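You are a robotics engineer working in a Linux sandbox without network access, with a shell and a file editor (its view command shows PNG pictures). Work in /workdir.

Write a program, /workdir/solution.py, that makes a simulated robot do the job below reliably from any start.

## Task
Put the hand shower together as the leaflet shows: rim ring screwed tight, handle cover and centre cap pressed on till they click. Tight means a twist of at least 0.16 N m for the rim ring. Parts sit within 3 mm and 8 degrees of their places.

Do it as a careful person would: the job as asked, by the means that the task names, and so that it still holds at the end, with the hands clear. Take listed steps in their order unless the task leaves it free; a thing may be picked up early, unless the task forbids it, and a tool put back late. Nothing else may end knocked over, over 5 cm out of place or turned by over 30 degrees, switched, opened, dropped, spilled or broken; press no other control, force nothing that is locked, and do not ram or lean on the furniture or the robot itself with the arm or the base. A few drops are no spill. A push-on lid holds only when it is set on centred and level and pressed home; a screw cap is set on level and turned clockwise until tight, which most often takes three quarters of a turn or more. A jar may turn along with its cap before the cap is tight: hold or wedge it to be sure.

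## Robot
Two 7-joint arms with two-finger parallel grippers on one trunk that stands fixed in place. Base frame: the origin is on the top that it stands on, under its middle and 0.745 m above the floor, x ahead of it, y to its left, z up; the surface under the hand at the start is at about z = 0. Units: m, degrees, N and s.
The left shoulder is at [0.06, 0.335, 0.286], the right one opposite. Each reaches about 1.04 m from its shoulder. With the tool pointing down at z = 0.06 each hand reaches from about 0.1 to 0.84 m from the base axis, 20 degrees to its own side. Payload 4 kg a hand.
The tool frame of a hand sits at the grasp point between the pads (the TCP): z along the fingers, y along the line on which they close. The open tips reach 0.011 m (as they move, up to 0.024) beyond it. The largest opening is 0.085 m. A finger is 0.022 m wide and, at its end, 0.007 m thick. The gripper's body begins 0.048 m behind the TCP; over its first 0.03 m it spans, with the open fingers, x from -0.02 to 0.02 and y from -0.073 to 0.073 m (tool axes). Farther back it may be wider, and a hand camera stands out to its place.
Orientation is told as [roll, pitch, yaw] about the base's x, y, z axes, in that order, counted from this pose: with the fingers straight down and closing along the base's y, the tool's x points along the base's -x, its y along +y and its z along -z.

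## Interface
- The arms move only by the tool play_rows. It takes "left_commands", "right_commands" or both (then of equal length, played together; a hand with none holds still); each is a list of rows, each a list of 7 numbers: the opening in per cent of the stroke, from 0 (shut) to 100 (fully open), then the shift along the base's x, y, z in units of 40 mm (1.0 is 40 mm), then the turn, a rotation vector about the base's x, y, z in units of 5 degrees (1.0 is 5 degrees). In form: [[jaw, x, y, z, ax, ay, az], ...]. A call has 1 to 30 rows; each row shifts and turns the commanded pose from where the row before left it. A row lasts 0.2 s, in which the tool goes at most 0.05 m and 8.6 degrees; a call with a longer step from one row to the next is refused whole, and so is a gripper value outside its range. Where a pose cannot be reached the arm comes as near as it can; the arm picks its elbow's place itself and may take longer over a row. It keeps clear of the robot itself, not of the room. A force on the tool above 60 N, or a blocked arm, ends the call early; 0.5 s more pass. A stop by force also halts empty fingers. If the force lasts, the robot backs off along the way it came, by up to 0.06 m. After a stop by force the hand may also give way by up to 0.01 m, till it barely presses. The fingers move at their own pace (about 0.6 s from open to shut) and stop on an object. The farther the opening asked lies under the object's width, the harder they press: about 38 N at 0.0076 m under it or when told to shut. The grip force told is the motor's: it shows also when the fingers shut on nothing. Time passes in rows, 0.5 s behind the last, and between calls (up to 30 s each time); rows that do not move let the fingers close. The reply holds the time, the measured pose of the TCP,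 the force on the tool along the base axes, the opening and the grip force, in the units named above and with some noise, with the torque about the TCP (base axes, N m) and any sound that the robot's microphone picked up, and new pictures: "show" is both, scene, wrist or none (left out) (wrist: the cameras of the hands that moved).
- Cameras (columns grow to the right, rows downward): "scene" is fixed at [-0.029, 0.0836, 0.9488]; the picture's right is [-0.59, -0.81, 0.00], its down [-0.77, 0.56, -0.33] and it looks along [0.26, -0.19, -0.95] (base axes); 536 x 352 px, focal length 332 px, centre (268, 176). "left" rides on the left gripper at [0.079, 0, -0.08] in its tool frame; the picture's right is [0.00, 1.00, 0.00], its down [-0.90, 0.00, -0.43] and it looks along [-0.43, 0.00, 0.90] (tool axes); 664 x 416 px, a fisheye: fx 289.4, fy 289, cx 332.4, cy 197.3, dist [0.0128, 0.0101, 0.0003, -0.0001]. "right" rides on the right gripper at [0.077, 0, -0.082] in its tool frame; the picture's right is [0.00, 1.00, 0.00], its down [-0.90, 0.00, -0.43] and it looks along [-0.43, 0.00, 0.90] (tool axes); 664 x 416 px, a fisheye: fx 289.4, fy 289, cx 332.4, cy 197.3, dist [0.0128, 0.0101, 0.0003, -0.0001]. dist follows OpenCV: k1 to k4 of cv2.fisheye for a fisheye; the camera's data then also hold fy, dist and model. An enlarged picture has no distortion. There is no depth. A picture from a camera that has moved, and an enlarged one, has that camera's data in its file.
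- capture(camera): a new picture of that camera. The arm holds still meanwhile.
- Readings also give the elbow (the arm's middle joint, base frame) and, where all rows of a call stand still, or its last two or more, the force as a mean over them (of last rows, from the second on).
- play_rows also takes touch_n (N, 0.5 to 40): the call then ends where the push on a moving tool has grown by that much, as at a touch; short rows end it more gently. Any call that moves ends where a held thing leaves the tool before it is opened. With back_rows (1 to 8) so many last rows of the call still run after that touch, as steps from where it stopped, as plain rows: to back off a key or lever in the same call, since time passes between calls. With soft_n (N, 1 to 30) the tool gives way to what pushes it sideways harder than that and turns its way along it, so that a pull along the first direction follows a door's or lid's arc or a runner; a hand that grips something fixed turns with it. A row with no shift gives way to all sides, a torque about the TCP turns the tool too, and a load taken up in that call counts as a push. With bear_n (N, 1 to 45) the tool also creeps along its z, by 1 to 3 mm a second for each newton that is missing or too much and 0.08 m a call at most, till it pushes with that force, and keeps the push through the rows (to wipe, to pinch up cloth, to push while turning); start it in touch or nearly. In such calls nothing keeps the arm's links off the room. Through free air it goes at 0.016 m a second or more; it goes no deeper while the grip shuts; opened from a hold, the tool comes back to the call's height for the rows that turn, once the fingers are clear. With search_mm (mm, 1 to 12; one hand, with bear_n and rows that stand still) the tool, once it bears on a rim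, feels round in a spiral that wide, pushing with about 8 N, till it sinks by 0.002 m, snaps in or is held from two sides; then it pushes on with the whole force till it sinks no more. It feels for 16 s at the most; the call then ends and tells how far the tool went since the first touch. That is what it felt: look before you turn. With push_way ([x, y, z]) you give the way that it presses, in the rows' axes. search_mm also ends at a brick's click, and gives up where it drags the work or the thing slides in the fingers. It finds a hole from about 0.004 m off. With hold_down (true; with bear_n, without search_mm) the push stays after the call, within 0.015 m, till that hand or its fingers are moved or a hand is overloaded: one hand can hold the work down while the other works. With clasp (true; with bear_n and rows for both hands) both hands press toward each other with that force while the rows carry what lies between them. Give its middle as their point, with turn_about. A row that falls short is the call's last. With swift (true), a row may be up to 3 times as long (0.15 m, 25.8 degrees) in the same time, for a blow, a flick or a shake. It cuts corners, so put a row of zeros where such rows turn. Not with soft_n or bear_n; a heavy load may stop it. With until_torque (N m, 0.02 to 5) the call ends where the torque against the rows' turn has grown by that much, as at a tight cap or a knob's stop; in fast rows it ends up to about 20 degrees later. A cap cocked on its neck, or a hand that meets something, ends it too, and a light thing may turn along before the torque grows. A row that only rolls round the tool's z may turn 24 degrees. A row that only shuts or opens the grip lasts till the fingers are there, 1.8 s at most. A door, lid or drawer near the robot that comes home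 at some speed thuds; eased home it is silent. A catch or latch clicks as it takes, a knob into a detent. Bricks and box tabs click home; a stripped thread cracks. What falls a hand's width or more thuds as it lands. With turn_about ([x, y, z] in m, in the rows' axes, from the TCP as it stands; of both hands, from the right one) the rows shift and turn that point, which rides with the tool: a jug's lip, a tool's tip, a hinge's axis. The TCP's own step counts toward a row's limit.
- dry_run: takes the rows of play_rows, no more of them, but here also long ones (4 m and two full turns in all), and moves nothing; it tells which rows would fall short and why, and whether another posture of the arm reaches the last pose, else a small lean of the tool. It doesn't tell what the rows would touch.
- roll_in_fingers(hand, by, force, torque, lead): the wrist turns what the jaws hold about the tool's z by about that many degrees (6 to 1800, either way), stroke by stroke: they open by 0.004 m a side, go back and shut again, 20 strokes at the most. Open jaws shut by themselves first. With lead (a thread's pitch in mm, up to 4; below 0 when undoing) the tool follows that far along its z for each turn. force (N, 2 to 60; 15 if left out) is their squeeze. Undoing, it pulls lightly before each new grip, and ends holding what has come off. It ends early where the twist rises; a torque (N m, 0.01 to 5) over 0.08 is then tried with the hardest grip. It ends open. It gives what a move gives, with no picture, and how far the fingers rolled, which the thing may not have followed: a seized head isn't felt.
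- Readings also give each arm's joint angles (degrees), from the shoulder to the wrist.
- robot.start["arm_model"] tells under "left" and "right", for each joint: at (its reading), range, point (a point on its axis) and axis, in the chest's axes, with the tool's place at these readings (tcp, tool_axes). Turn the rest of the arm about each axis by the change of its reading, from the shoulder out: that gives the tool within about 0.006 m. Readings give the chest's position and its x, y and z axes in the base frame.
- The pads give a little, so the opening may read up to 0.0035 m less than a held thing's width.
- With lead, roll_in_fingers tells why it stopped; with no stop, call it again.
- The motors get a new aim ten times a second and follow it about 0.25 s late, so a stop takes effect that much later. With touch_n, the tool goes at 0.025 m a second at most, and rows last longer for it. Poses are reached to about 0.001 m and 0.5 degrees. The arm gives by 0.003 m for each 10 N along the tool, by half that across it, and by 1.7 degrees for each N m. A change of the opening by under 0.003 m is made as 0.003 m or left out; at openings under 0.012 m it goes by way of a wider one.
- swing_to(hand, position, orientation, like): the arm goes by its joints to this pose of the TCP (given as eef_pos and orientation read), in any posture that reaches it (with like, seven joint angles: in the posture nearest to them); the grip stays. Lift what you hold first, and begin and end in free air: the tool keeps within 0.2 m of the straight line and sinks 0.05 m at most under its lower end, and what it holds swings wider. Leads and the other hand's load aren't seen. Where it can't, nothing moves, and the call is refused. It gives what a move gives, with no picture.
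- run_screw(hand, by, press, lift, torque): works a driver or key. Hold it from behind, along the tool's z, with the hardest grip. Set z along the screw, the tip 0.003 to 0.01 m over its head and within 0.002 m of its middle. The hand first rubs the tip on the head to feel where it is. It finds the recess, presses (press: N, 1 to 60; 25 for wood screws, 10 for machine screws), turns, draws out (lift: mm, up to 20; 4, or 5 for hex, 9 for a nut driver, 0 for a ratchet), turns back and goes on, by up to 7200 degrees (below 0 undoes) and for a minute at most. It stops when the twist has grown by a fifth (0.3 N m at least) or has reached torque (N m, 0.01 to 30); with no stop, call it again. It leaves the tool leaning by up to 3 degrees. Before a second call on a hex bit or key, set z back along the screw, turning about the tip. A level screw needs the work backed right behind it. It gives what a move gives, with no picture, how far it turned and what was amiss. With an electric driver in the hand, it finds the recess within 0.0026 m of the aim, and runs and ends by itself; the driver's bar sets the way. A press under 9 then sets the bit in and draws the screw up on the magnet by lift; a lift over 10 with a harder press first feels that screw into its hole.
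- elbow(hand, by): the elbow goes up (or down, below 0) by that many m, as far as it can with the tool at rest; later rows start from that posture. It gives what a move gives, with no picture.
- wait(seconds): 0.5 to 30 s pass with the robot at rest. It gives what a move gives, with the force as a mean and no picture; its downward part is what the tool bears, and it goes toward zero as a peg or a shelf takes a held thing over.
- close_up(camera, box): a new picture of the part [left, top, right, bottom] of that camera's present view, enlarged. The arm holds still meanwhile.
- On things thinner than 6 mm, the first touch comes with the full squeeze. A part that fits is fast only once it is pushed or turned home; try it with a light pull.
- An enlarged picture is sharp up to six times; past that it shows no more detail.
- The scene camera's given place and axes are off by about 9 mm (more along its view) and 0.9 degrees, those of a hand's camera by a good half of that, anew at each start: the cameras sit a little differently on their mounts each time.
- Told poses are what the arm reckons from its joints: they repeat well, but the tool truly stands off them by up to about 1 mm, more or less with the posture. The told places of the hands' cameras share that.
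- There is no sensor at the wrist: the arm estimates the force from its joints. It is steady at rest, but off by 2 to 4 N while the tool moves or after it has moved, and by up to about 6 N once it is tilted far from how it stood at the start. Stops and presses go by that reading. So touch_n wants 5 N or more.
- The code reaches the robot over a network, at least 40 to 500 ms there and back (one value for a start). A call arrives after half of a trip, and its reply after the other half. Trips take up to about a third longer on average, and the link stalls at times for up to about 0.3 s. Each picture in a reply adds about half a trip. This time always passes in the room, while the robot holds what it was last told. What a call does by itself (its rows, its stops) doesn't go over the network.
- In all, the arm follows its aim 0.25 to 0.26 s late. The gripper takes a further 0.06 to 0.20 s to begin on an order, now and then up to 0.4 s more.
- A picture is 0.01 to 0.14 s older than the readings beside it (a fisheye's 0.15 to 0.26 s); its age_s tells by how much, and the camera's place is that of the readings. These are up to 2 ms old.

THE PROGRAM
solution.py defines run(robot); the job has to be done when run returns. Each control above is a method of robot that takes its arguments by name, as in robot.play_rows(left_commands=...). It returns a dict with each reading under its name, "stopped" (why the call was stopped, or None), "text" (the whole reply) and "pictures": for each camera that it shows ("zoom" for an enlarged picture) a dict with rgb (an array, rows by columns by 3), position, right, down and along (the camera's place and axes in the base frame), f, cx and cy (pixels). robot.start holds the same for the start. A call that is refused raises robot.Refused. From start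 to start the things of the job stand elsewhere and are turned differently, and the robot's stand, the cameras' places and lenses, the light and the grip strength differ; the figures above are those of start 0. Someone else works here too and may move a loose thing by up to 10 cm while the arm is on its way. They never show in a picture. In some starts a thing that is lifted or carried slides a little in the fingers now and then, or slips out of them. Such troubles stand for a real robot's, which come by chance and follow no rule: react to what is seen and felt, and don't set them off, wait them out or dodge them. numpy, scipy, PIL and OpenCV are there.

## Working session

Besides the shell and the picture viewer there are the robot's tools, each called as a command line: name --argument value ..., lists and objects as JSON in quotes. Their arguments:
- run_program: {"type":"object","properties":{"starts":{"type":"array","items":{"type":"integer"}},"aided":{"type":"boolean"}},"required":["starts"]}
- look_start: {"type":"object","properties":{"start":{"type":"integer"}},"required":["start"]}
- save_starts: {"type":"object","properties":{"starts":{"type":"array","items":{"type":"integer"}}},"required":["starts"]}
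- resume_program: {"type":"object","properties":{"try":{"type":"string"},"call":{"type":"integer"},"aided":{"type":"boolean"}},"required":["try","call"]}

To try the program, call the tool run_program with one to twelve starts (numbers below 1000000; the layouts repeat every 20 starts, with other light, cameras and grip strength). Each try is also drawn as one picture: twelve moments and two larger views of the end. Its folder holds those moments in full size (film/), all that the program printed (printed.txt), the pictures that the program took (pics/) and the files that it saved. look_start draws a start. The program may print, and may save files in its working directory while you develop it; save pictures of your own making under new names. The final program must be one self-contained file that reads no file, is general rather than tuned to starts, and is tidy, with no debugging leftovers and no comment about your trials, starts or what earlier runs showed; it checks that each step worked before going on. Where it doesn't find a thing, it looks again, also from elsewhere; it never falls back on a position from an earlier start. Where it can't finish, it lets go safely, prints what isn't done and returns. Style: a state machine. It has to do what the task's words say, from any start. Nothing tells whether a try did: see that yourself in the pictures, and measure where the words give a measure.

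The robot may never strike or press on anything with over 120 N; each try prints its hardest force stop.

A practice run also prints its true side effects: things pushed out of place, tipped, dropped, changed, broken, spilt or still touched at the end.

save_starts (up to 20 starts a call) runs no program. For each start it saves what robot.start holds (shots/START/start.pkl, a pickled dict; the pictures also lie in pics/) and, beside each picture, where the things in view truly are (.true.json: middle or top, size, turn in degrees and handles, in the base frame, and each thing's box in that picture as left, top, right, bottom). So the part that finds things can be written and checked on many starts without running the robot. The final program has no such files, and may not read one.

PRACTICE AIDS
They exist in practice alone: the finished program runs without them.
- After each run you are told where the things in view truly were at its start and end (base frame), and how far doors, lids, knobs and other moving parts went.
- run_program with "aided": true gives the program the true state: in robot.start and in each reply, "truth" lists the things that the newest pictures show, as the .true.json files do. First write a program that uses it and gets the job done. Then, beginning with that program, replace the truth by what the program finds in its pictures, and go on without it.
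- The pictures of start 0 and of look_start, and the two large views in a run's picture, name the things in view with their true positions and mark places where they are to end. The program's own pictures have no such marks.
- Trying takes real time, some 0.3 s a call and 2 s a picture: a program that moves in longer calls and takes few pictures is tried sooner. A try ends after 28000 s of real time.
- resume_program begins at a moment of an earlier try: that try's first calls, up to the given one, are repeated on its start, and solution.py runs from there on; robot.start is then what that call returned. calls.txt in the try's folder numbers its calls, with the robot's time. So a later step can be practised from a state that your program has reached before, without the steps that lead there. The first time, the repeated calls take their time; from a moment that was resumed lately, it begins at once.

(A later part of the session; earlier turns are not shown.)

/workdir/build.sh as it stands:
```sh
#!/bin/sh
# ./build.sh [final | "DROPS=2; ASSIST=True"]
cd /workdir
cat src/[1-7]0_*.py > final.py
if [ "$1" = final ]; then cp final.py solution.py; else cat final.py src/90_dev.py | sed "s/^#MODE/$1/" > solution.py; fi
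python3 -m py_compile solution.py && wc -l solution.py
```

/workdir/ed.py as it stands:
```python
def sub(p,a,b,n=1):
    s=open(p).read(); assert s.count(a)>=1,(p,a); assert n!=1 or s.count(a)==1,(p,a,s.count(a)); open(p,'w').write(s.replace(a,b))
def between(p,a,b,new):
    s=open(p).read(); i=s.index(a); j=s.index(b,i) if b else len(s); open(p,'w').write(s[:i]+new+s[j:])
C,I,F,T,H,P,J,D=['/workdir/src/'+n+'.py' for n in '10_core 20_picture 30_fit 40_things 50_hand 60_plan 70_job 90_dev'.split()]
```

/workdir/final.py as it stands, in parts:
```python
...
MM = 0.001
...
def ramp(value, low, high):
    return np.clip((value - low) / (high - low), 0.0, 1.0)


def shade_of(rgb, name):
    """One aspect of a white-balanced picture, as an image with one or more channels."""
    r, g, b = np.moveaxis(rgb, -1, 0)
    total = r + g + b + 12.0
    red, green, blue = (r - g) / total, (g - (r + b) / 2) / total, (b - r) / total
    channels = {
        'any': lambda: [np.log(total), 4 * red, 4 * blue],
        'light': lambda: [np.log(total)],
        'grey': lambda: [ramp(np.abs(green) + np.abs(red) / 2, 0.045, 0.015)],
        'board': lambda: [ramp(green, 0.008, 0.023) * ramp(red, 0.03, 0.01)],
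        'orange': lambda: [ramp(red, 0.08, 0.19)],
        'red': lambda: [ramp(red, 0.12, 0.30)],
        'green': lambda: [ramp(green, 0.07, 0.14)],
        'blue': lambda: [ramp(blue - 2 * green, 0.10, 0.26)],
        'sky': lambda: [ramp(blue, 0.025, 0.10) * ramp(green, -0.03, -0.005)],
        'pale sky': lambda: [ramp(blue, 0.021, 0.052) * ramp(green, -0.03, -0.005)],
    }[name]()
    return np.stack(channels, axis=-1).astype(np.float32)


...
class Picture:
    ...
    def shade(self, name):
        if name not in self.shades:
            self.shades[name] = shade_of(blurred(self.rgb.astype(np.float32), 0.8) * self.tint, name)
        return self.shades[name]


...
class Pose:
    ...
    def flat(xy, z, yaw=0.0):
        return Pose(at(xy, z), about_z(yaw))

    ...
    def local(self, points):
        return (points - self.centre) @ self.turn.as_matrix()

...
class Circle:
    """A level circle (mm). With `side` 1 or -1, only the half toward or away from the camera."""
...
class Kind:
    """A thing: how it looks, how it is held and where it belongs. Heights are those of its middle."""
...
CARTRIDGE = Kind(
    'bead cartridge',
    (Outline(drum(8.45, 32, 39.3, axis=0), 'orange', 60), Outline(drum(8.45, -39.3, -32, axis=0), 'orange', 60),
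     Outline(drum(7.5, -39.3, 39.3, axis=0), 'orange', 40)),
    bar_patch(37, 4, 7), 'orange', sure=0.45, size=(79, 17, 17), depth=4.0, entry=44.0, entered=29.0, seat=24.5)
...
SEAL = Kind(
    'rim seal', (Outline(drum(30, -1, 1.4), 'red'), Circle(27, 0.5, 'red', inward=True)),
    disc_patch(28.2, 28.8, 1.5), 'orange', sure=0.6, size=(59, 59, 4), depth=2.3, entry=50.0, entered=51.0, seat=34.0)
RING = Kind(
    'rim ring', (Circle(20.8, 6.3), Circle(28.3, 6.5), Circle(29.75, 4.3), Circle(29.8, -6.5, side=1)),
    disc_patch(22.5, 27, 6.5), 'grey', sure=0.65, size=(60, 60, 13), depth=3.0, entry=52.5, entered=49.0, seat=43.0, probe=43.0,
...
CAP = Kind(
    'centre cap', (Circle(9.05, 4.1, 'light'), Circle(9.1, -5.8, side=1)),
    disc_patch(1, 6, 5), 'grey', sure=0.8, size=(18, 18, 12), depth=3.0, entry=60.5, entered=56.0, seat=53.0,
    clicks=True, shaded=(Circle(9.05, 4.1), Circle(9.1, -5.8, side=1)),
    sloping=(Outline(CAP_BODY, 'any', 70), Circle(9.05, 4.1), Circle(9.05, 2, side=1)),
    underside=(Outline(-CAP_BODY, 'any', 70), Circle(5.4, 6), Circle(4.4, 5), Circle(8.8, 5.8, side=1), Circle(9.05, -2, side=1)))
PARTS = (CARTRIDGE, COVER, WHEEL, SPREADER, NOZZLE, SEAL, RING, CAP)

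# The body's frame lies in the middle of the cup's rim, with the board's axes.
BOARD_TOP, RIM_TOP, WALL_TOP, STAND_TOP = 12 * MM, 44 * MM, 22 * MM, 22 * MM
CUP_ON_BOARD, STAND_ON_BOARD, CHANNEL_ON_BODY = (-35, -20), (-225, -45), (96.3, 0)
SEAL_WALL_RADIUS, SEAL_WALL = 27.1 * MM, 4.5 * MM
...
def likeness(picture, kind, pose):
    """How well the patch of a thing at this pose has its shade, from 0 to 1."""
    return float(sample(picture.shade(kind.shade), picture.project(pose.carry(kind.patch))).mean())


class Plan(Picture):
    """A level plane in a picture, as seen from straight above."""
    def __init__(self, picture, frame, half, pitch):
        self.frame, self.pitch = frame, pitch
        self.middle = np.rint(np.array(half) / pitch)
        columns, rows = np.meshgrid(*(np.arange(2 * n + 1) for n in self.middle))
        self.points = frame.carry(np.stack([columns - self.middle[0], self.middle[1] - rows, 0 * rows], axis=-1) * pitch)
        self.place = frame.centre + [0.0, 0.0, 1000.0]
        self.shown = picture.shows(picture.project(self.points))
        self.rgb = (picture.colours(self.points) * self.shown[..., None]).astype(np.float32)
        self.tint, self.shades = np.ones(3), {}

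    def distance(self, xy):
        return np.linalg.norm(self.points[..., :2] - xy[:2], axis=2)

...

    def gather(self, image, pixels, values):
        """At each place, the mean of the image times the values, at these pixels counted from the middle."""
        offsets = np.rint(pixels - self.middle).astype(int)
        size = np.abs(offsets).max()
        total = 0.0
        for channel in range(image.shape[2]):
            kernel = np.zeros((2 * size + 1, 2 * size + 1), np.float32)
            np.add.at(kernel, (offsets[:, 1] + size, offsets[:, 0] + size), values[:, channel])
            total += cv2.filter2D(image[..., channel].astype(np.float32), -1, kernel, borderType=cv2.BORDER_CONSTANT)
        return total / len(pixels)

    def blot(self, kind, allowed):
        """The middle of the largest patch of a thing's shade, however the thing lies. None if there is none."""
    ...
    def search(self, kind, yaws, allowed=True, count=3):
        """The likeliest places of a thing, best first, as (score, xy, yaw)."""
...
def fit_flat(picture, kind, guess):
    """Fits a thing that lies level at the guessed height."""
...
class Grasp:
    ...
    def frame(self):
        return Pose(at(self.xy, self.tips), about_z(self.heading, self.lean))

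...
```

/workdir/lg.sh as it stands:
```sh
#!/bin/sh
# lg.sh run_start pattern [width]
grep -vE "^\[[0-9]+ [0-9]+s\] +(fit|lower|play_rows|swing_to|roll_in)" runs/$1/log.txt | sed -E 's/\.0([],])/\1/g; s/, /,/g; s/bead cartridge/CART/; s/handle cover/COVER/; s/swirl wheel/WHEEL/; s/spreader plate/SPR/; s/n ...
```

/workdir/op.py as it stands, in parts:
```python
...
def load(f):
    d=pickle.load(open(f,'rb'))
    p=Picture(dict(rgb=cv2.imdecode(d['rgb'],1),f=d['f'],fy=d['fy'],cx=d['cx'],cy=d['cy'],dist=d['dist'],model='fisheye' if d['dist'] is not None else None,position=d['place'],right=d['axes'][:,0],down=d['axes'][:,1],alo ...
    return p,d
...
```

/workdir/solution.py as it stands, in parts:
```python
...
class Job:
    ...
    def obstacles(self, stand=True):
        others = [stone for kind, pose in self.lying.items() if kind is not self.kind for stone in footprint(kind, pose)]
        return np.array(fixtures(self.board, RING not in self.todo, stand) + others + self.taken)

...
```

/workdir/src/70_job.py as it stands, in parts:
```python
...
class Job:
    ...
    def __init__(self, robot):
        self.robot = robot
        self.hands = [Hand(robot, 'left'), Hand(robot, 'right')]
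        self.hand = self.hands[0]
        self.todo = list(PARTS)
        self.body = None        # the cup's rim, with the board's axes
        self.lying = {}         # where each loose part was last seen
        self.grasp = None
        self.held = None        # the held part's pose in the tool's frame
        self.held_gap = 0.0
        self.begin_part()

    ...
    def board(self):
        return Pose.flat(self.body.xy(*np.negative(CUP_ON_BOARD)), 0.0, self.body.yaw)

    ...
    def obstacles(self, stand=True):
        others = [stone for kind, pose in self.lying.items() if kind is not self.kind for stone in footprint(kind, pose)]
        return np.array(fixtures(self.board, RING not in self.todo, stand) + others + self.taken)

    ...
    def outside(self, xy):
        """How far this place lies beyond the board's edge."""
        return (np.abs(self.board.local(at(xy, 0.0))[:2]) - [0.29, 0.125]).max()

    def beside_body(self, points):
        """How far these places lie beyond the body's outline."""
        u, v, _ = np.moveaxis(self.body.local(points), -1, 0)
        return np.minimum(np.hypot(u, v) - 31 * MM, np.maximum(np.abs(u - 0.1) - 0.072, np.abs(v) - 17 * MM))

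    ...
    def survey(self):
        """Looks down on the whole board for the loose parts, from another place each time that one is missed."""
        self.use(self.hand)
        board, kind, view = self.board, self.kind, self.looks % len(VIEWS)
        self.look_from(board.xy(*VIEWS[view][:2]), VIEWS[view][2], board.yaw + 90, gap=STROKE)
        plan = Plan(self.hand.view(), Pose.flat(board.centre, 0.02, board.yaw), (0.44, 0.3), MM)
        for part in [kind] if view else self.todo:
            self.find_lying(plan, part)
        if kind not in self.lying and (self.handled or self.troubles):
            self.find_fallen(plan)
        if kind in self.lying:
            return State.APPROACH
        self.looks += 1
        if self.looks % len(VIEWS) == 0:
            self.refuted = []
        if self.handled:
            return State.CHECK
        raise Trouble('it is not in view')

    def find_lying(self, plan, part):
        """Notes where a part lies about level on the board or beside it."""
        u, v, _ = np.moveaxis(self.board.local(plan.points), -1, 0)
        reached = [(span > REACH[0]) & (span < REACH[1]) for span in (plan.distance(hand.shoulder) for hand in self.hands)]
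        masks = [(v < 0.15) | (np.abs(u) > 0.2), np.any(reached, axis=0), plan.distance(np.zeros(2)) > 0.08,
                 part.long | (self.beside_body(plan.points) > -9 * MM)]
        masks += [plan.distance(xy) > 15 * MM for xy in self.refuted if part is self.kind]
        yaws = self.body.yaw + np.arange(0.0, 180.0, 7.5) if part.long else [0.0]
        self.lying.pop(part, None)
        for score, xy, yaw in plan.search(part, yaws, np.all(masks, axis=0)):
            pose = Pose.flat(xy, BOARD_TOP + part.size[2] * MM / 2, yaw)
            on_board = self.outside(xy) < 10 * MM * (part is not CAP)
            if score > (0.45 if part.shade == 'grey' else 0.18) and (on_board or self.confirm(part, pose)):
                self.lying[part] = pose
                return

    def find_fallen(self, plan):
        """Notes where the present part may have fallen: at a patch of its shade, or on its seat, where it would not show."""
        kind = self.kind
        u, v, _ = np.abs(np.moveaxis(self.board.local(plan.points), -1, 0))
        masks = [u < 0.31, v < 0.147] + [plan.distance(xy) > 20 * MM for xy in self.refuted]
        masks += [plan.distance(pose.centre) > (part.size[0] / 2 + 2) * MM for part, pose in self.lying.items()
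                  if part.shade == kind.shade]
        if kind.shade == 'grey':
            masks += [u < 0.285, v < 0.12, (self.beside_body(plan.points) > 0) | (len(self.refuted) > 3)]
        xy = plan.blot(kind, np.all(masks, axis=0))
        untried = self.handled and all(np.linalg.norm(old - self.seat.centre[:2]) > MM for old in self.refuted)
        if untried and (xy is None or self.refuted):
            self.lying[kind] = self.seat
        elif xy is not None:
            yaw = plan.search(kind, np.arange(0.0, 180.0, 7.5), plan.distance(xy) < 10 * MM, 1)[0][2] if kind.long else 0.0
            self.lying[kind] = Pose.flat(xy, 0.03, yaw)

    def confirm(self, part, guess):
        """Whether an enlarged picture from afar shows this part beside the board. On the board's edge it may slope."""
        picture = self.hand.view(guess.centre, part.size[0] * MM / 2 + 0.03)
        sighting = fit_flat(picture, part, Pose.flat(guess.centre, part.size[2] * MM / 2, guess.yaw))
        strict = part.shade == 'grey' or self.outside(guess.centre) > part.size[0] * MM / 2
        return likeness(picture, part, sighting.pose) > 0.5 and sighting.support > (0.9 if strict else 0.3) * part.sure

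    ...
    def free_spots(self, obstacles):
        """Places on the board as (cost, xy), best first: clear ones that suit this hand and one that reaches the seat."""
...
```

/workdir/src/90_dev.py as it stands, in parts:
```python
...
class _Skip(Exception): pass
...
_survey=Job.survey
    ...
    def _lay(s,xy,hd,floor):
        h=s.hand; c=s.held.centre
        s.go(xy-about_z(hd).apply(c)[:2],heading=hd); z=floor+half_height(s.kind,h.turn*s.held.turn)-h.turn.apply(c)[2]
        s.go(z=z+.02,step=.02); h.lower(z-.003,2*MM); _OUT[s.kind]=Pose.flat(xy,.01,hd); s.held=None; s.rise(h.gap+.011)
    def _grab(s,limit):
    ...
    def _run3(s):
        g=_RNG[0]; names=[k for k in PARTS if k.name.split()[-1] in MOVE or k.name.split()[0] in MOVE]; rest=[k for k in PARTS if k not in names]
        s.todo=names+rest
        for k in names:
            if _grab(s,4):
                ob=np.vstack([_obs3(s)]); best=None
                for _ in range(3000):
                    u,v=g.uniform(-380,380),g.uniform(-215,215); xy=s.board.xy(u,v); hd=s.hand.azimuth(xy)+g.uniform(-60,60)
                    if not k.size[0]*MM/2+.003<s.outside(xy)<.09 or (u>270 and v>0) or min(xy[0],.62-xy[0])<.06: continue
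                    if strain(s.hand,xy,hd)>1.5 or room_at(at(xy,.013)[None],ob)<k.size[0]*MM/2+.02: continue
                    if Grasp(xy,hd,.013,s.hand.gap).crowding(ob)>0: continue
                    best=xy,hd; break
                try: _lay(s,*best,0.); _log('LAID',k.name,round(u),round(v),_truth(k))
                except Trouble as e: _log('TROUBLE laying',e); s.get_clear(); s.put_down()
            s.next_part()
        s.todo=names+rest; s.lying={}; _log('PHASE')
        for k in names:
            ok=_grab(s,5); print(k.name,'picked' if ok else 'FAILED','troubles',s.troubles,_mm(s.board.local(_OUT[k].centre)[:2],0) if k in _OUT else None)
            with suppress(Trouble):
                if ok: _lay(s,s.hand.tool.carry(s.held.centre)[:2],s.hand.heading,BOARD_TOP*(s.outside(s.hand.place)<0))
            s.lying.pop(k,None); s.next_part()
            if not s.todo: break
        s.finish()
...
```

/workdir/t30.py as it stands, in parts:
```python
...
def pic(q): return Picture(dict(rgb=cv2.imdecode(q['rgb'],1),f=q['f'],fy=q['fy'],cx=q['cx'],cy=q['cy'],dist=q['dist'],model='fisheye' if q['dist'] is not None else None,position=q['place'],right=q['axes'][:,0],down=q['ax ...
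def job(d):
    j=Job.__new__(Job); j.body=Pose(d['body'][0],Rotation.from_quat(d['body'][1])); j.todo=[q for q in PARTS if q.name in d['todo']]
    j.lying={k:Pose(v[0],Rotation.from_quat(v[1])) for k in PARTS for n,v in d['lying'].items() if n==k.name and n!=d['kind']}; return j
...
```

```bash
cd /workdir; cat > e.py <<'EOF'
from ed import *
sub(I,"""        'green': lambda""","""        'pale red': lambda: [ramp(red, 0.02, 0.06) * ramp(green, 0.003, -0.012)],
        'green': lambda""")
sub(T,"""RING = Kind(
    'rim ring',""","""DISTANT_SEAL = replace(SEAL, shape=(Circle(31.5, 0, 'pale red'), Circle(24, 0, 'pale red', inward=True)), shade='pale red')
RING = Kind(
    'rim ring',""")
sub(T,"""        self.frame, self.pitch = frame, pitch
""","""        self.frame, self.pitch, self.eye = frame, pitch, picture.place
""")
sub(T,"""    def gather(self, image""","""    def at_height(self, xy, z):
        \"\"\"Where a point lies that shows at this place, but is at another height.\"\"\"
        return self.eye[:2] + (xy - self.eye[:2]) * (self.eye[2] - z) / (self.eye[2] - self.frame.centre[2])

    def cloth(self, margin):
        \"\"\"The places that something blue covers which is larger than any part, with a margin (mm).\"\"\"
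        def square(size):
            return np.ones((1 + round(size * MM / self.pitch),) * 2, np.uint8)

        blue = (self.shade('pale sky')[..., 0] > 0.5).astype(np.uint8)
        return cv2.dilate(cv2.erode(blue, square(54)), square(54 + 2 * margin)) > 0

    def gather(self, image""")
sub(J,"""        self.grasp = None
        self.held = None  ""","""        self.bulky = []         # obstacles beside the board
        self.grasp = None
        self.held = None  """)
sub(J,"+ others + self.taken)","+ others + self.bulky + self.taken)")
sub(J,"""        for part in [kind] if view else self.todo:
""","""        self.bulky = self.bulky or [(x, y, 12 * MM, 60 * MM) for x, y, _ in plan.points[::15, ::15][plan.cloth(-10)[::15, ::15]]]
        for part in [kind] if view else self.todo:
""")
between(J,"        masks = [(v < 0.15) |","    def find_fallen","""        masks = [(v < 0.15) | (np.abs(u) > 0.2), np.any(reached, axis=0), plan.distance(np.zeros(2)) > 0.08,
                 part.long | (self.beside_body(plan.points) > -9 * MM), ~plan.cloth(0 if part is CARTRIDGE else 24)]
        masks += [plan.distance(xy) > 15 * MM for xy in self.refuted if part is self.kind]
        yaws = self.body.yaw + np.arange(0.0, 180.0, 7.5) if part.long else [0.0]
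        height = part.size[2] * MM
        self.lying.pop(part, None)
        for score, xy, yaw in plan.search(DISTANT_SEAL if part is SEAL else part, yaws, np.all(masks, axis=0)):
            on_board = self.outside(xy) < 10 * MM * (part is not CAP)
            pose = Pose.flat(xy, BOARD_TOP + height / 2, yaw) if on_board else Pose.flat(plan.at_height(xy, height), height / 2, yaw)
            if score > (0.45 if part.shade == 'grey' else 0.18) and (on_board or self.confirm(part, pose)):
                self.lying[part] = pose
                return

""")
sub(J,"masks = [u < 0.31, v < 0.147] + [","masks = [u < 0.31, v < 0.147, ~plan.cloth(24)] + [")
between(J,"        sighting = fit_flat(picture, part, Pose.flat(guess.centre, part.size[2]","        return likeness(picture, part","""        sighting = fit_flat(picture, part, guess)
        strict = part.shade == 'grey' or self.board.local(guess.centre)[1] > 0.15
""")
sub(D,"""                try: _lay(s,*best,0.)""","""                if best is None: best=s.free_spots(ob)[0][1],s.hand.heading
                try: _lay(s,*best,BOARD_TOP*(s.outside(best[0])<0))""")
sub(D,"if not k.size[0]*MM/2+.003<s.outside(xy)<.09 or (u>270 and v>0) or","if not k.size[0]*MM/2+.003<s.outside(xy)<.09 or")
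sub(D,"_OUT[s.kind]=Pose.flat(xy,.01,hd)","_OUT[s.kind]=Pose.flat(xy,.02,hd)")
EOF
python3 e.py; cat > t37.py <<'EOF'
"blot of the seal: orange vs pale red; cloth masks"
from t30 import *
for f in sorted(glob.glob('runs/*/d*_survey.pkl')):
    d=pickle.load(open(f,'rb'))
    if d['kind']!='rim seal': continue
    j=job(d); p=pic(d['pics'][0]); c=np.array(d['truth']['rim seal']['centre']); board=j.board
    plan=Plan(p,Pose.flat(board.centre,.02,board.yaw),(.44,.3),MM); u,v,_=np.abs(np.moveaxis(board.local(plan.points),-1,0)); m=(u<.31)&(v<.147)
    e=lambda xy: None if xy is None else round(np.linalg.norm(xy-c[:2])*1000)
    s=plan.search(DISTANT_SEAL,[0.],m&(j.beside_body(plan.points)>-.009),1)[0]
    print(f[5:22],mm(j.body.local(c),0),d['truth']['rim seal']['tilt'],'blot',e(plan.blot(SEAL,m)),e(plan.blot(DISTANT_SEAL,m)),'search %.2f'%s[0],e(s[1]),'cloth',plan.cloth(0).sum(),(plan.cloth(0)&(u<.29)).sum())
EOF
python3 t37.py
```

```text
033_start43/d075_ [-175.0, 71.0, -30.0] 0 blot 281 281 search 0.98 2 cloth 16810 0
033_start43/d078_ [-8.0, -41.0, -12.0] 37 blot 117 115 search 0.21 10 cloth 16767 0
033_start43/d097_ [-85.0, -34.0, -18.0] 26 blot 187 185 search 0.27 7 cloth 16673 0
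033_start43/d119_ [-96.0, 48.0, -19.0] 23 blot 198 199 search 0.40 5 cloth 16872 0
033_start43/d138_ [-83.0, 55.0, -16.0] 0 blot 187 188 search 0.89 4 cloth 16733 0
033_start46/d049_ [-171.0, -93.0, -30.0] 0 blot 289 287 search 0.98 4 cloth 14402 0
033_start46/d059_ [-34.0, -29.0, 261.0] 1 blot 141 138 search 0.05 151 cloth 15164 0
033_start46/d063_ [-45.0, 9.0, -13.0] 37 blot 149 146 search 0.26 8 cloth 15299 0
033_start46/d069_ [-88.0, 36.0, -30.0] 0 blot 192 192 search 0.97 2 cloth 14555 0
033_start47/d054_ [-43.0, 25.0, -12.0] 39 blot 148 144 search 0.26 7 cloth 12115 0
033_start49/d055_ [-21.0, -58.0, -19.0] 21 blot 139 135 search 0.39 3 cloth 14922 0
033_start49/d061_ [13.0, 66.0, -30.0] 0 blot 110 107 search 0.96 0 cloth 14131 0
033_start50/d049_ [-242.0, -37.0, -26.0] 15 blot 341 341 search 0.28 2 cloth 15025 0
033_start52/d056_ [128.0, 122.0, -23.0] 14 blot 236 236 search 0.59 1 cloth 11419 0
033_start52/d062_ [72.0, 3.0, -12.0] 14 blot 117 117 search 0.14 5 cloth 10893 0
033_start53/d073_ [-39.0, -3.0, -12.0] 39 blot 3 3 search 0.21 11 cloth 15567 0
036_start63/d039_ [-193.0, -16.0, -23.0] 14 blot 0 2 search 0.86 3 cloth 7225 0
042_start130/d026 [-99.0, 27.0, -30.0] 0 blot 4 3 search 0.97 4 cloth 14974 0
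042_start131/d036 [-30.0, -14.0, -11.0] 41 blot 1 1 search 0.19 9 cloth 10489 0
043_start101/d022 [-192.0, -21.0, -22.0] 4 blot 12 1 search 0.98 2 cloth 20406 0
```

```bash
cd /workdir; cat > e.py <<'EOF'
from ed import *
sub(T,"""DISTANT_SEAL = replace(SEAL, shape=(Circle(31.5, 0, 'pale red'), Circle(24, 0, 'pale red', inward=True)), shade='pale red')
""","")
sub(T,"""RING, CAP)

""","""RING, CAP)
# From afar the thin seal blurs with what it lies on.
DISTANT = {SEAL: replace(SEAL, shape=(Circle(31.5, 0, 'pale red'), Circle(24, 0, 'pale red', inward=True)), shade='pale red')}

""")
sub(J,"DISTANT_SEAL if part is SEAL else part","DISTANT.get(part, part)")
sub(J,"plan.blot(kind, ","plan.blot(DISTANT.get(kind, kind), ")
EOF
python3 e.py; ./build.sh 'MOVE="cartridge cover seal ring"; KEEP=True'; nproc
```

```text
1941 solution.py
2
```

run_program --starts '[100,101,112,113,107,116]' --aided true

```text
start 100: the program ran to its end; ended at 336 s after 174 calls; force stops 0; side effects: none; picture: runs/044_start100/film.png
truly, at the start (base frame, m): bead cartridge middle [0.158, -0.166, 0.02], turned 94.0 degrees; swirl wheel middle [0.133, 0.158, 0.015], turned -165.0 degrees; spreader plate middle [0.313, -0.067, 0.016], turned -22.0 degrees; nozzle plate middle [0.146, 0.093, 0.018], turned 9.0 degrees; rim seal middle [0.215, 0.165, 0.022], turned -90.0 degrees; handle cover middle [0.26, -0.25, 0.019], turned 142.0 degrees; rim ring middle [0.151, 0.008, 0.019], turned -88.0 degrees; centre cap middle [0.174, -0.232, 0.018], turned 179.0 degrees; hand shower leaflet middle [0.506, -0.041, 0.133], turned -90.0 degrees; shower body middle [0.24, -0.092, 0.033], turned -90.0 degrees; hand shower board middle [0.26, -0.06, 0.015], turned -90.0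 degrees; blue pyjama top middle [0.464, -0.46, 0.039], its own corners (two of the hem, then the upper outer ends) [[0.32, -0.581, 0.002], [0.608, -0.58, 0.002], [0.534, -0.481, 0.047], [0.396, -0.476, 0.047]], the middle of its top edge [0.465, -0.56, 0.047], 43% lying open; folded pyjama top middle [0.464, -0.472, 0.01], turned -91.0 degrees
truly, at the end (base frame, m): bead cartridge middle [0.396, 0.274, 0.009], turned 173.0 degrees; swirl wheel middle [0.133, 0.158, 0.015], turned -165.0 degrees; spreader plate middle [0.313, -0.067, 0.016], turned -22.0 degrees; nozzle plate middle [0.146, 0.093, 0.018], turned 9.0 degrees; rim seal middle [0.468, 0.319, 0.002], turned 51.0 degrees; handle cover middle [0.084, -0.144, 0.007], turned 143.0 degrees; rim ring middle [0.217, 0.062, 0.019], turned -88.0 degrees; centre cap middle [0.174, -0.232, 0.018], turned 180.0 degrees; blue pyjama top middle [0.464, -0.46, 0.039], its own corners (two of the hem, then the upper outer ends) [[0.32, -0.581, 0.002], [0.608, -0.58, 0.002], [0.534, -0.481, 0.047], [0.396, -0.476, 0.047]], the middle of its top edge [0.465, -0.56, 0.047], 43% lying open; folded pyjama top middle [0.464, -0.472, 0.01], turned -91.0 degrees
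bead cartridge picked troubles 0 [-336.0, 135.0]
handle cover picked troubles 0 [85.0, -178.0]
rim seal picked troubles 0 [-379.0, 206.0]
rim ring picked troubles 0 [-120.0, -45.0]
Not done: swirl wheel, spreader plate, nozzle plate, centre cap

start 101: the program ran to its end; ended at 448 s after 194 calls; force stops 0; side effects: none; picture: runs/044_start101/film.png
truly, at the start (base frame, m): bead cartridge middle [0.524, -0.223, 0.02], turned -129.0 degrees; swirl wheel middle [0.21, 0.067, 0.016], turned 165.0 degrees; spreader plate middle [0.289, -0.238, 0.016], turned 139.0 degrees; nozzle plate middle [0.323, 0.013, 0.018], turned -60.0 degrees; rim seal middle [0.177, -0.014, 0.022], turned -45.0 degrees; handle cover middle [0.552, -0.299, 0.019], turned -141.0 degrees; rim ring middle [0.374, -0.303, 0.019], turned 79.0 degrees; centre cap middle [0.491, -0.166, 0.018], turned 2.0 degrees; hand shower leaflet middle [0.53, 0.044, 0.133], turned -47.0 degrees; shower body middle [0.376, -0.178, 0.033], turned -45.0 degrees; hand shower board middle [0.368, -0.142, 0.015], turned -45.0 degrees
truly, at the end (base frame, m): bead cartridge middle [0.463, -0.487, 0.008], turned 144.0 degrees; swirl wheel middle [0.21, 0.067, 0.016], turned 165.0 degrees; spreader plate middle [0.289, -0.238, 0.016], turned 139.0 degrees; nozzle plate middle [0.323, 0.013, 0.018], turned -60.0 degrees; rim seal middle [0.271, 0.238, 0.002], turned -52.0 degrees; handle cover middle [0.118, 0.127, 0.007], turned -82.0 degrees; rim ring middle [0.368, -0.434, 0.007], turned 80.0 degrees; centre cap middle [0.491, -0.166, 0.018], turned 2.0 degrees
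bead cartridge picked troubles 0 [308.0, -183.0]
handle cover picked troubles 0 [-365.0, 20.0]
rim seal picked troubles 2 None
rim ring picked troubles 0 [203.0, -211.0]
Not done: swirl wheel, spreader plate, nozzle plate, centre cap

start 112: the program ran to its end; ended at 377 s after 202 calls; force stops 0; side effects: none; picture: runs/044_start112/film.png
truly, at the start (base frame, m): bead cartridge middle [0.309, -0.328, 0.02], turned 25.0 degrees; swirl wheel middle [0.132, -0.163, 0.015], turned 152.0 degrees; spreader plate middle [0.254, -0.012, 0.016], turned -119.0 degrees; nozzle plate middle [0.351, -0.063, 0.018], turned 61.0 degrees; rim seal middle [0.215, 0.065, 0.022], turned -90.0 degrees; handle cover middle [0.152, -0.248, 0.019], turned 63.0 degrees; rim ring middle [0.329, -0.217, 0.019], turned -144.0 degrees; centre cap middle [0.293, -0.107, 0.018], turned -20.0 degrees; hand shower leaflet middle [0.499, -0.175, 0.133], turned -90.0 degrees; blue pyjama top middle [0.464, -0.56, 0.039], its own corners (two of the hem, then the upper outer ends) [[0.32, -0.681, 0.002], [0.608, -0.68, 0.002], [0.534, -0.581, 0.047], [0.396, -0.576, 0.047]], the middle of its top edge [0.465, -0.66, 0.047], 43% lying open; folded pyjama top middle [0.464, -0.572, 0.01], turned -91.0 degrees; hand shower board middle [0.26, -0.16, 0.015], turned -90.0 degrees; shower body middle [0.24, -0.192, 0.033], turned -90.0 degrees
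truly, at the end (base frame, m): bead cartridge middle [0.333, 0.179, 0.008], turned -56.0 degrees; swirl wheel middle [0.132, -0.163, 0.015], turned 152.0 degrees; spreader plate middle [0.254, -0.012, 0.016], turned -119.0 degrees; nozzle plate middle [0.351, -0.063, 0.018], turned 61.0 degrees; rim seal middle [0.069, -0.153, 0.002], turned -143.0 degrees; handle cover middle [0.318, 0.067, 0.019], turned -46.0 degrees; rim ring middle [0.467, 0.16, 0.007], turned -83.0 degrees; centre cap middle [0.293, -0.107, 0.018], turned -20.0 degrees; blue pyjama top middle [0.464, -0.56, 0.039], its own corners (two of the hem, then the upper outer ends) [[0.32, -0.681, 0.002], [0.608, -0.68, 0.002], [0.534, -0.581, 0.047], [0.396, -0.576, 0.047]], the middle of its top edge [0.465, -0.66, 0.047], 43% lying open
bead cartridge picked troubles 0 [-337.0, 74.0]
handle cover picked troubles 0 [-373.0, 135.0]
rim seal picked troubles 0 [-5.0, -192.0]
rim ring picked troubles 1 [-322.0, 206.0]
Not done: swirl wheel, spreader plate, nozzle plate, centre cap

start 113: the program ran to its end; ended at 451 s after 205 calls; force stops 0; side effects: none; picture: runs/044_start113/film.png
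truly, at the start (base frame, m): bead cartridge middle [0.35, -0.283, 0.021], turned -152.0 degrees; swirl wheel middle [0.358, 0.177, 0.016], turned -25.0 degrees; spreader plate middle [0.161, -0.07, 0.016], turned 163.0 degrees; nozzle plate middle [0.33, -0.089, 0.018], turned 159.0 degrees; rim seal middle [0.215, 0.165, 0.022], turned -90.0 degrees; handle cover middle [0.16, 0.062, 0.019], turned 35.0 degrees; rim ring middle [0.33, -0.165, 0.019], turned -90.0 degrees; centre cap middle [0.183, -0.292, 0.018], turned -73.0 degrees; blue pyjama top middle [0.464, -0.46, 0.039], its own corners (two of the hem, then the upper outer ends) [[0.32, -0.581, 0.002], [0.608, -0.58, 0.002], [0.534, -0.481, 0.047], [0.396, -0.476, 0.047]], the middle of its top edge [0.465, -0.56, 0.047], 43% lying open; hand shower leaflet middle [0.51, -0.06, 0.133], turned -90.0 degrees; folded pyjama top middle [0.464, -0.472, 0.01], turned -91.0 degrees; hand shower board middle [0.26, -0.06, 0.015], turned -90.0 degrees
truly, at the end (base frame, m): bead cartridge middle [0.338, 0.316, 0.008], turned 43.0 degrees; swirl wheel middle [0.358, 0.177, 0.016], turned -25.0 degrees; spreader plate middle [0.161, -0.07, 0.016], turned 163.0 degrees; nozzle plate middle [0.33, -0.089, 0.018], turned 159.0 degrees; rim seal middle [0.344, 0.237, 0.011], turned -9.0 degrees; handle cover middle [0.241, 0.075, 0.019], turned -60.0 degrees; rim ring middle [0.389, 0.275, 0.007], turned -52.0 degrees; centre cap middle [0.183, -0.292, 0.018], turned -73.0 degrees; blue pyjama top middle [0.464, -0.46, 0.039], its own corners (two of the hem, then the upper outer ends) [[0.32, -0.581, 0.002], [0.608, -0.58, 0.002], [0.534, -0.481, 0.047], [0.396, -0.476, 0.047]], the middle of its top edge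 [0.465, -0.56, 0.047], 43% lying open
bead cartridge picked troubles 0 [-377.0, 78.0]
handle cover picked troubles 0 [80.0, -171.0]
rim seal picked troubles 1 [-325.0, 213.0]
rim ring picked troubles 0 [-335.0, 130.0]
Not done: swirl wheel, spreader plate, nozzle plate, centre cap

start 107: the program ran to its end; ended at 489 s after 210 calls; force stops 0; side effects: none; picture: runs/044_start107/film.png
truly, at the start (base frame, m): bead cartridge middle [0.471, -0.153, 0.021], turned 137.0 degrees; swirl wheel middle [0.24, 0.102, 0.016], turned 148.0 degrees; spreader plate middle [0.192, -0.118, 0.016], turned 153.0 degrees; nozzle plate middle [0.32, -0.244, 0.018], turned -48.0 degrees; rim seal middle [0.177, -0.014, 0.022], turned -45.0 degrees; handle cover middle [0.436, -0.349, 0.019], turned 88.0 degrees; rim ring middle [0.34, -0.011, 0.019], turned -68.0 degrees; centre cap middle [0.258, -0.186, 0.018], turned 163.0 degrees; shower body middle [0.376, -0.178, 0.033], turned -45.0 degrees; hand shower leaflet middle [0.547, 0.022, 0.133], turned -45.0 degrees; hand shower board middle [0.368, -0.141, 0.015], turned -45.0 degrees; blue pyjama top middle [0.794, -0.28, 0.039], its own corners (two of the hem, then the upper outer ends) [[0.778, -0.468, 0.002], [0.981, -0.263, 0.002], [0.859, -0.246, 0.047], [0.758, -0.34, 0.047]], the middle of its top edge [0.866, -0.35, 0.047], 43% lying open
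truly, at the end (base frame, m): bead cartridge middle [0.214, -0.27, 0.009], turned 157.0 degrees; swirl wheel middle [0.21, 0.07, 0.016], turned -179.0 degrees; spreader plate middle [0.192, -0.118, 0.016], turned 153.0 degrees; nozzle plate middle [0.32, -0.244, 0.018], turned -48.0 degrees; rim seal middle [0.274, 0.01, 0.014], turned -76.0 degrees; handle cover middle [0.451, -0.465, 0.007], turned -139.0 degrees; rim ring middle [0.359, -0.358, 0.007], turned 111.0 degrees; centre cap middle [0.258, -0.186, 0.018], turned 163.0 degrees
bead cartridge picked troubles 0 [-16.0, -202.0]
handle cover picked troubles 0 [286.0, -170.0]
rim seal picked troubles 0 None
rim ring picked troubles 0 None
Not done: swirl wheel, spreader plate, nozzle plate, centre cap

start 116: the program ran to its end; ended at 394 s after 213 calls; force stops 0; side effects: none; picture: runs/044_start116/film.png
truly, at the start (base frame, m): bead cartridge middle [0.325, -0.275, 0.021], turned -90.0 degrees; swirl wheel middle [0.334, 0.219, 0.016], turned -116.0 degrees; spreader plate middle [0.152, -0.153, 0.016], turned -41.0 degrees; nozzle plate middle [0.143, 0.081, 0.018], turned 133.0 degrees; rim seal middle [0.215, 0.165, 0.022], turned -90.0 degrees; handle cover middle [0.198, -0.333, 0.019], turned -68.0 degrees; rim ring middle [0.336, -0.146, 0.019], turned 47.0 degrees; centre cap middle [0.348, -0.056, 0.018], turned 61.0 degrees; hand shower leaflet middle [0.505, -0.075, 0.133], turned -91.0 degrees; blue pyjama top middle [0.464, -0.46, 0.039], its own corners (two of the hem, then the upper outer ends) [[0.32, -0.581, 0.002], [0.608, -0.58, 0.002], [0.534, -0.481, 0.047], [0.396, -0.476, 0.047]], the middle of its top edge [0.465, -0.56, 0.047], 43% lying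 open; folded pyjama top middle [0.464, -0.472, 0.01], turned -91.0 degrees; hand shower board middle [0.26, -0.06, 0.015], turned -90.0 degrees; shower body middle [0.24, -0.092, 0.033], turned -90.0 degrees
truly, at the end (base frame, m): bead cartridge middle [0.445, 0.309, 0.008], turned -30.0 degrees; swirl wheel middle [0.334, 0.219, 0.016], turned -116.0 degrees; spreader plate middle [0.152, -0.153, 0.016], turned -41.0 degrees; nozzle plate middle [0.143, 0.081, 0.018], turned 133.0 degrees; rim seal middle [0.318, 0.041, 0.014], turned -110.0 degrees; handle cover middle [0.197, -0.243, 0.019], turned -75.0 degrees; rim ring middle [0.33, -0.152, 0.019], turned 46.0 degrees; centre cap middle [0.348, -0.056, 0.018], turned 61.0 degrees; blue pyjama top middle [0.464, -0.46, 0.039], its own corners (two of the hem, then the upper outer ends) [[0.32, -0.581, 0.002], [0.608, -0.58, 0.002], [0.534, -0.481, 0.047], [0.396, -0.476, 0.047]], the middle of its top edge [0.465, -0.56, 0.047], 43% lying open; folded pyjama top middle [0.464, -0.472, 0.01], turned -91.0 degrees
bead cartridge picked troubles 0 [-369.0, 187.0]
handle cover picked troubles 0 [28.0, -183.0]
rim seal picked troubles 0 [-350.0, 92.0]
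rim ring picked troubles 0 [90.0, 75.0]
Not done: swirl wheel, spreader plate, nozzle plate, centre cap
```

```bash
cd /workdir; for s in 101 107 112 113; do echo == $s; ./lg.sh 044_start$s "TROUBLE|PHASE|WRONG|LAID" 170; done
```

```text
== 101
[42 120s] LAID CART 308 -183 TRUE [463,-485,8] tilt 11 yaw 144.0
[59 158s] LAID COVER -365 20 TRUE [118,128,7] tilt 0 yaw -82.0
[90 221s] TROUBLE laying it slipped out of the fingers
[106 256s] LAID RING 203 -211 TRUE [368,-433,7] tilt 0 yaw 79.0
[106 256s] PHASE
[146 352s] TROUBLE SEAL it is not in view
[151 360s] TROUBLE SEAL it is not in view
== 107
[34 92s] LAID CART -16 -202 TRUE [214,-270,9] tilt 26 yaw 158.0
[62 163s] LAID COVER 286 -170 TRUE [451,-463,7] tilt 0 yaw -139.0
[90 218s] TROUBLE laying it slipped out of the fingers
[107 250s] TROUBLE laying it slipped out of the fingers
[110 254s] PHASE
== 112
[34 82s] LAID CART -337 74 TRUE [334,177,8] tilt 11 yaw -55.0
[51 113s] LAID COVER -373 135 TRUE [397,212,7] tilt 0 yaw -74.0
[88 173s] LAID SEAL -5 -192 TRUE [69,-154,2] tilt 0 yaw -141.0
[105 201s] LAID RING -322 206 TRUE [466,161,7] tilt 0 yaw -83.0
[105 201s] PHASE
[180 339s] TROUBLE RING it is not in view
== 113
[34 98s] LAID CART -377 78 TRUE [340,315,8] tilt 11 yaw 43.0
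[51 132s] LAID COVER 80 -171 TRUE [88,-140,7] tilt 0 yaw -62.0
[88 204s] LAID SEAL -325 213 TRUE [475,263,2] tilt 0 yaw 33.0
[105 239s] LAID RING -335 130 TRUE [390,274,7] tilt 0 yaw -51.0
[105 239s] PHASE
[162 365s] TROUBLE SEAL it is not in view
```

```bash
cd /workdir
rm -rf src_044; cp -r src src_044; ./build.sh final; python3 -m pyflakes solution.py 2>/dev/null
```

```text
1722 solution.py
```

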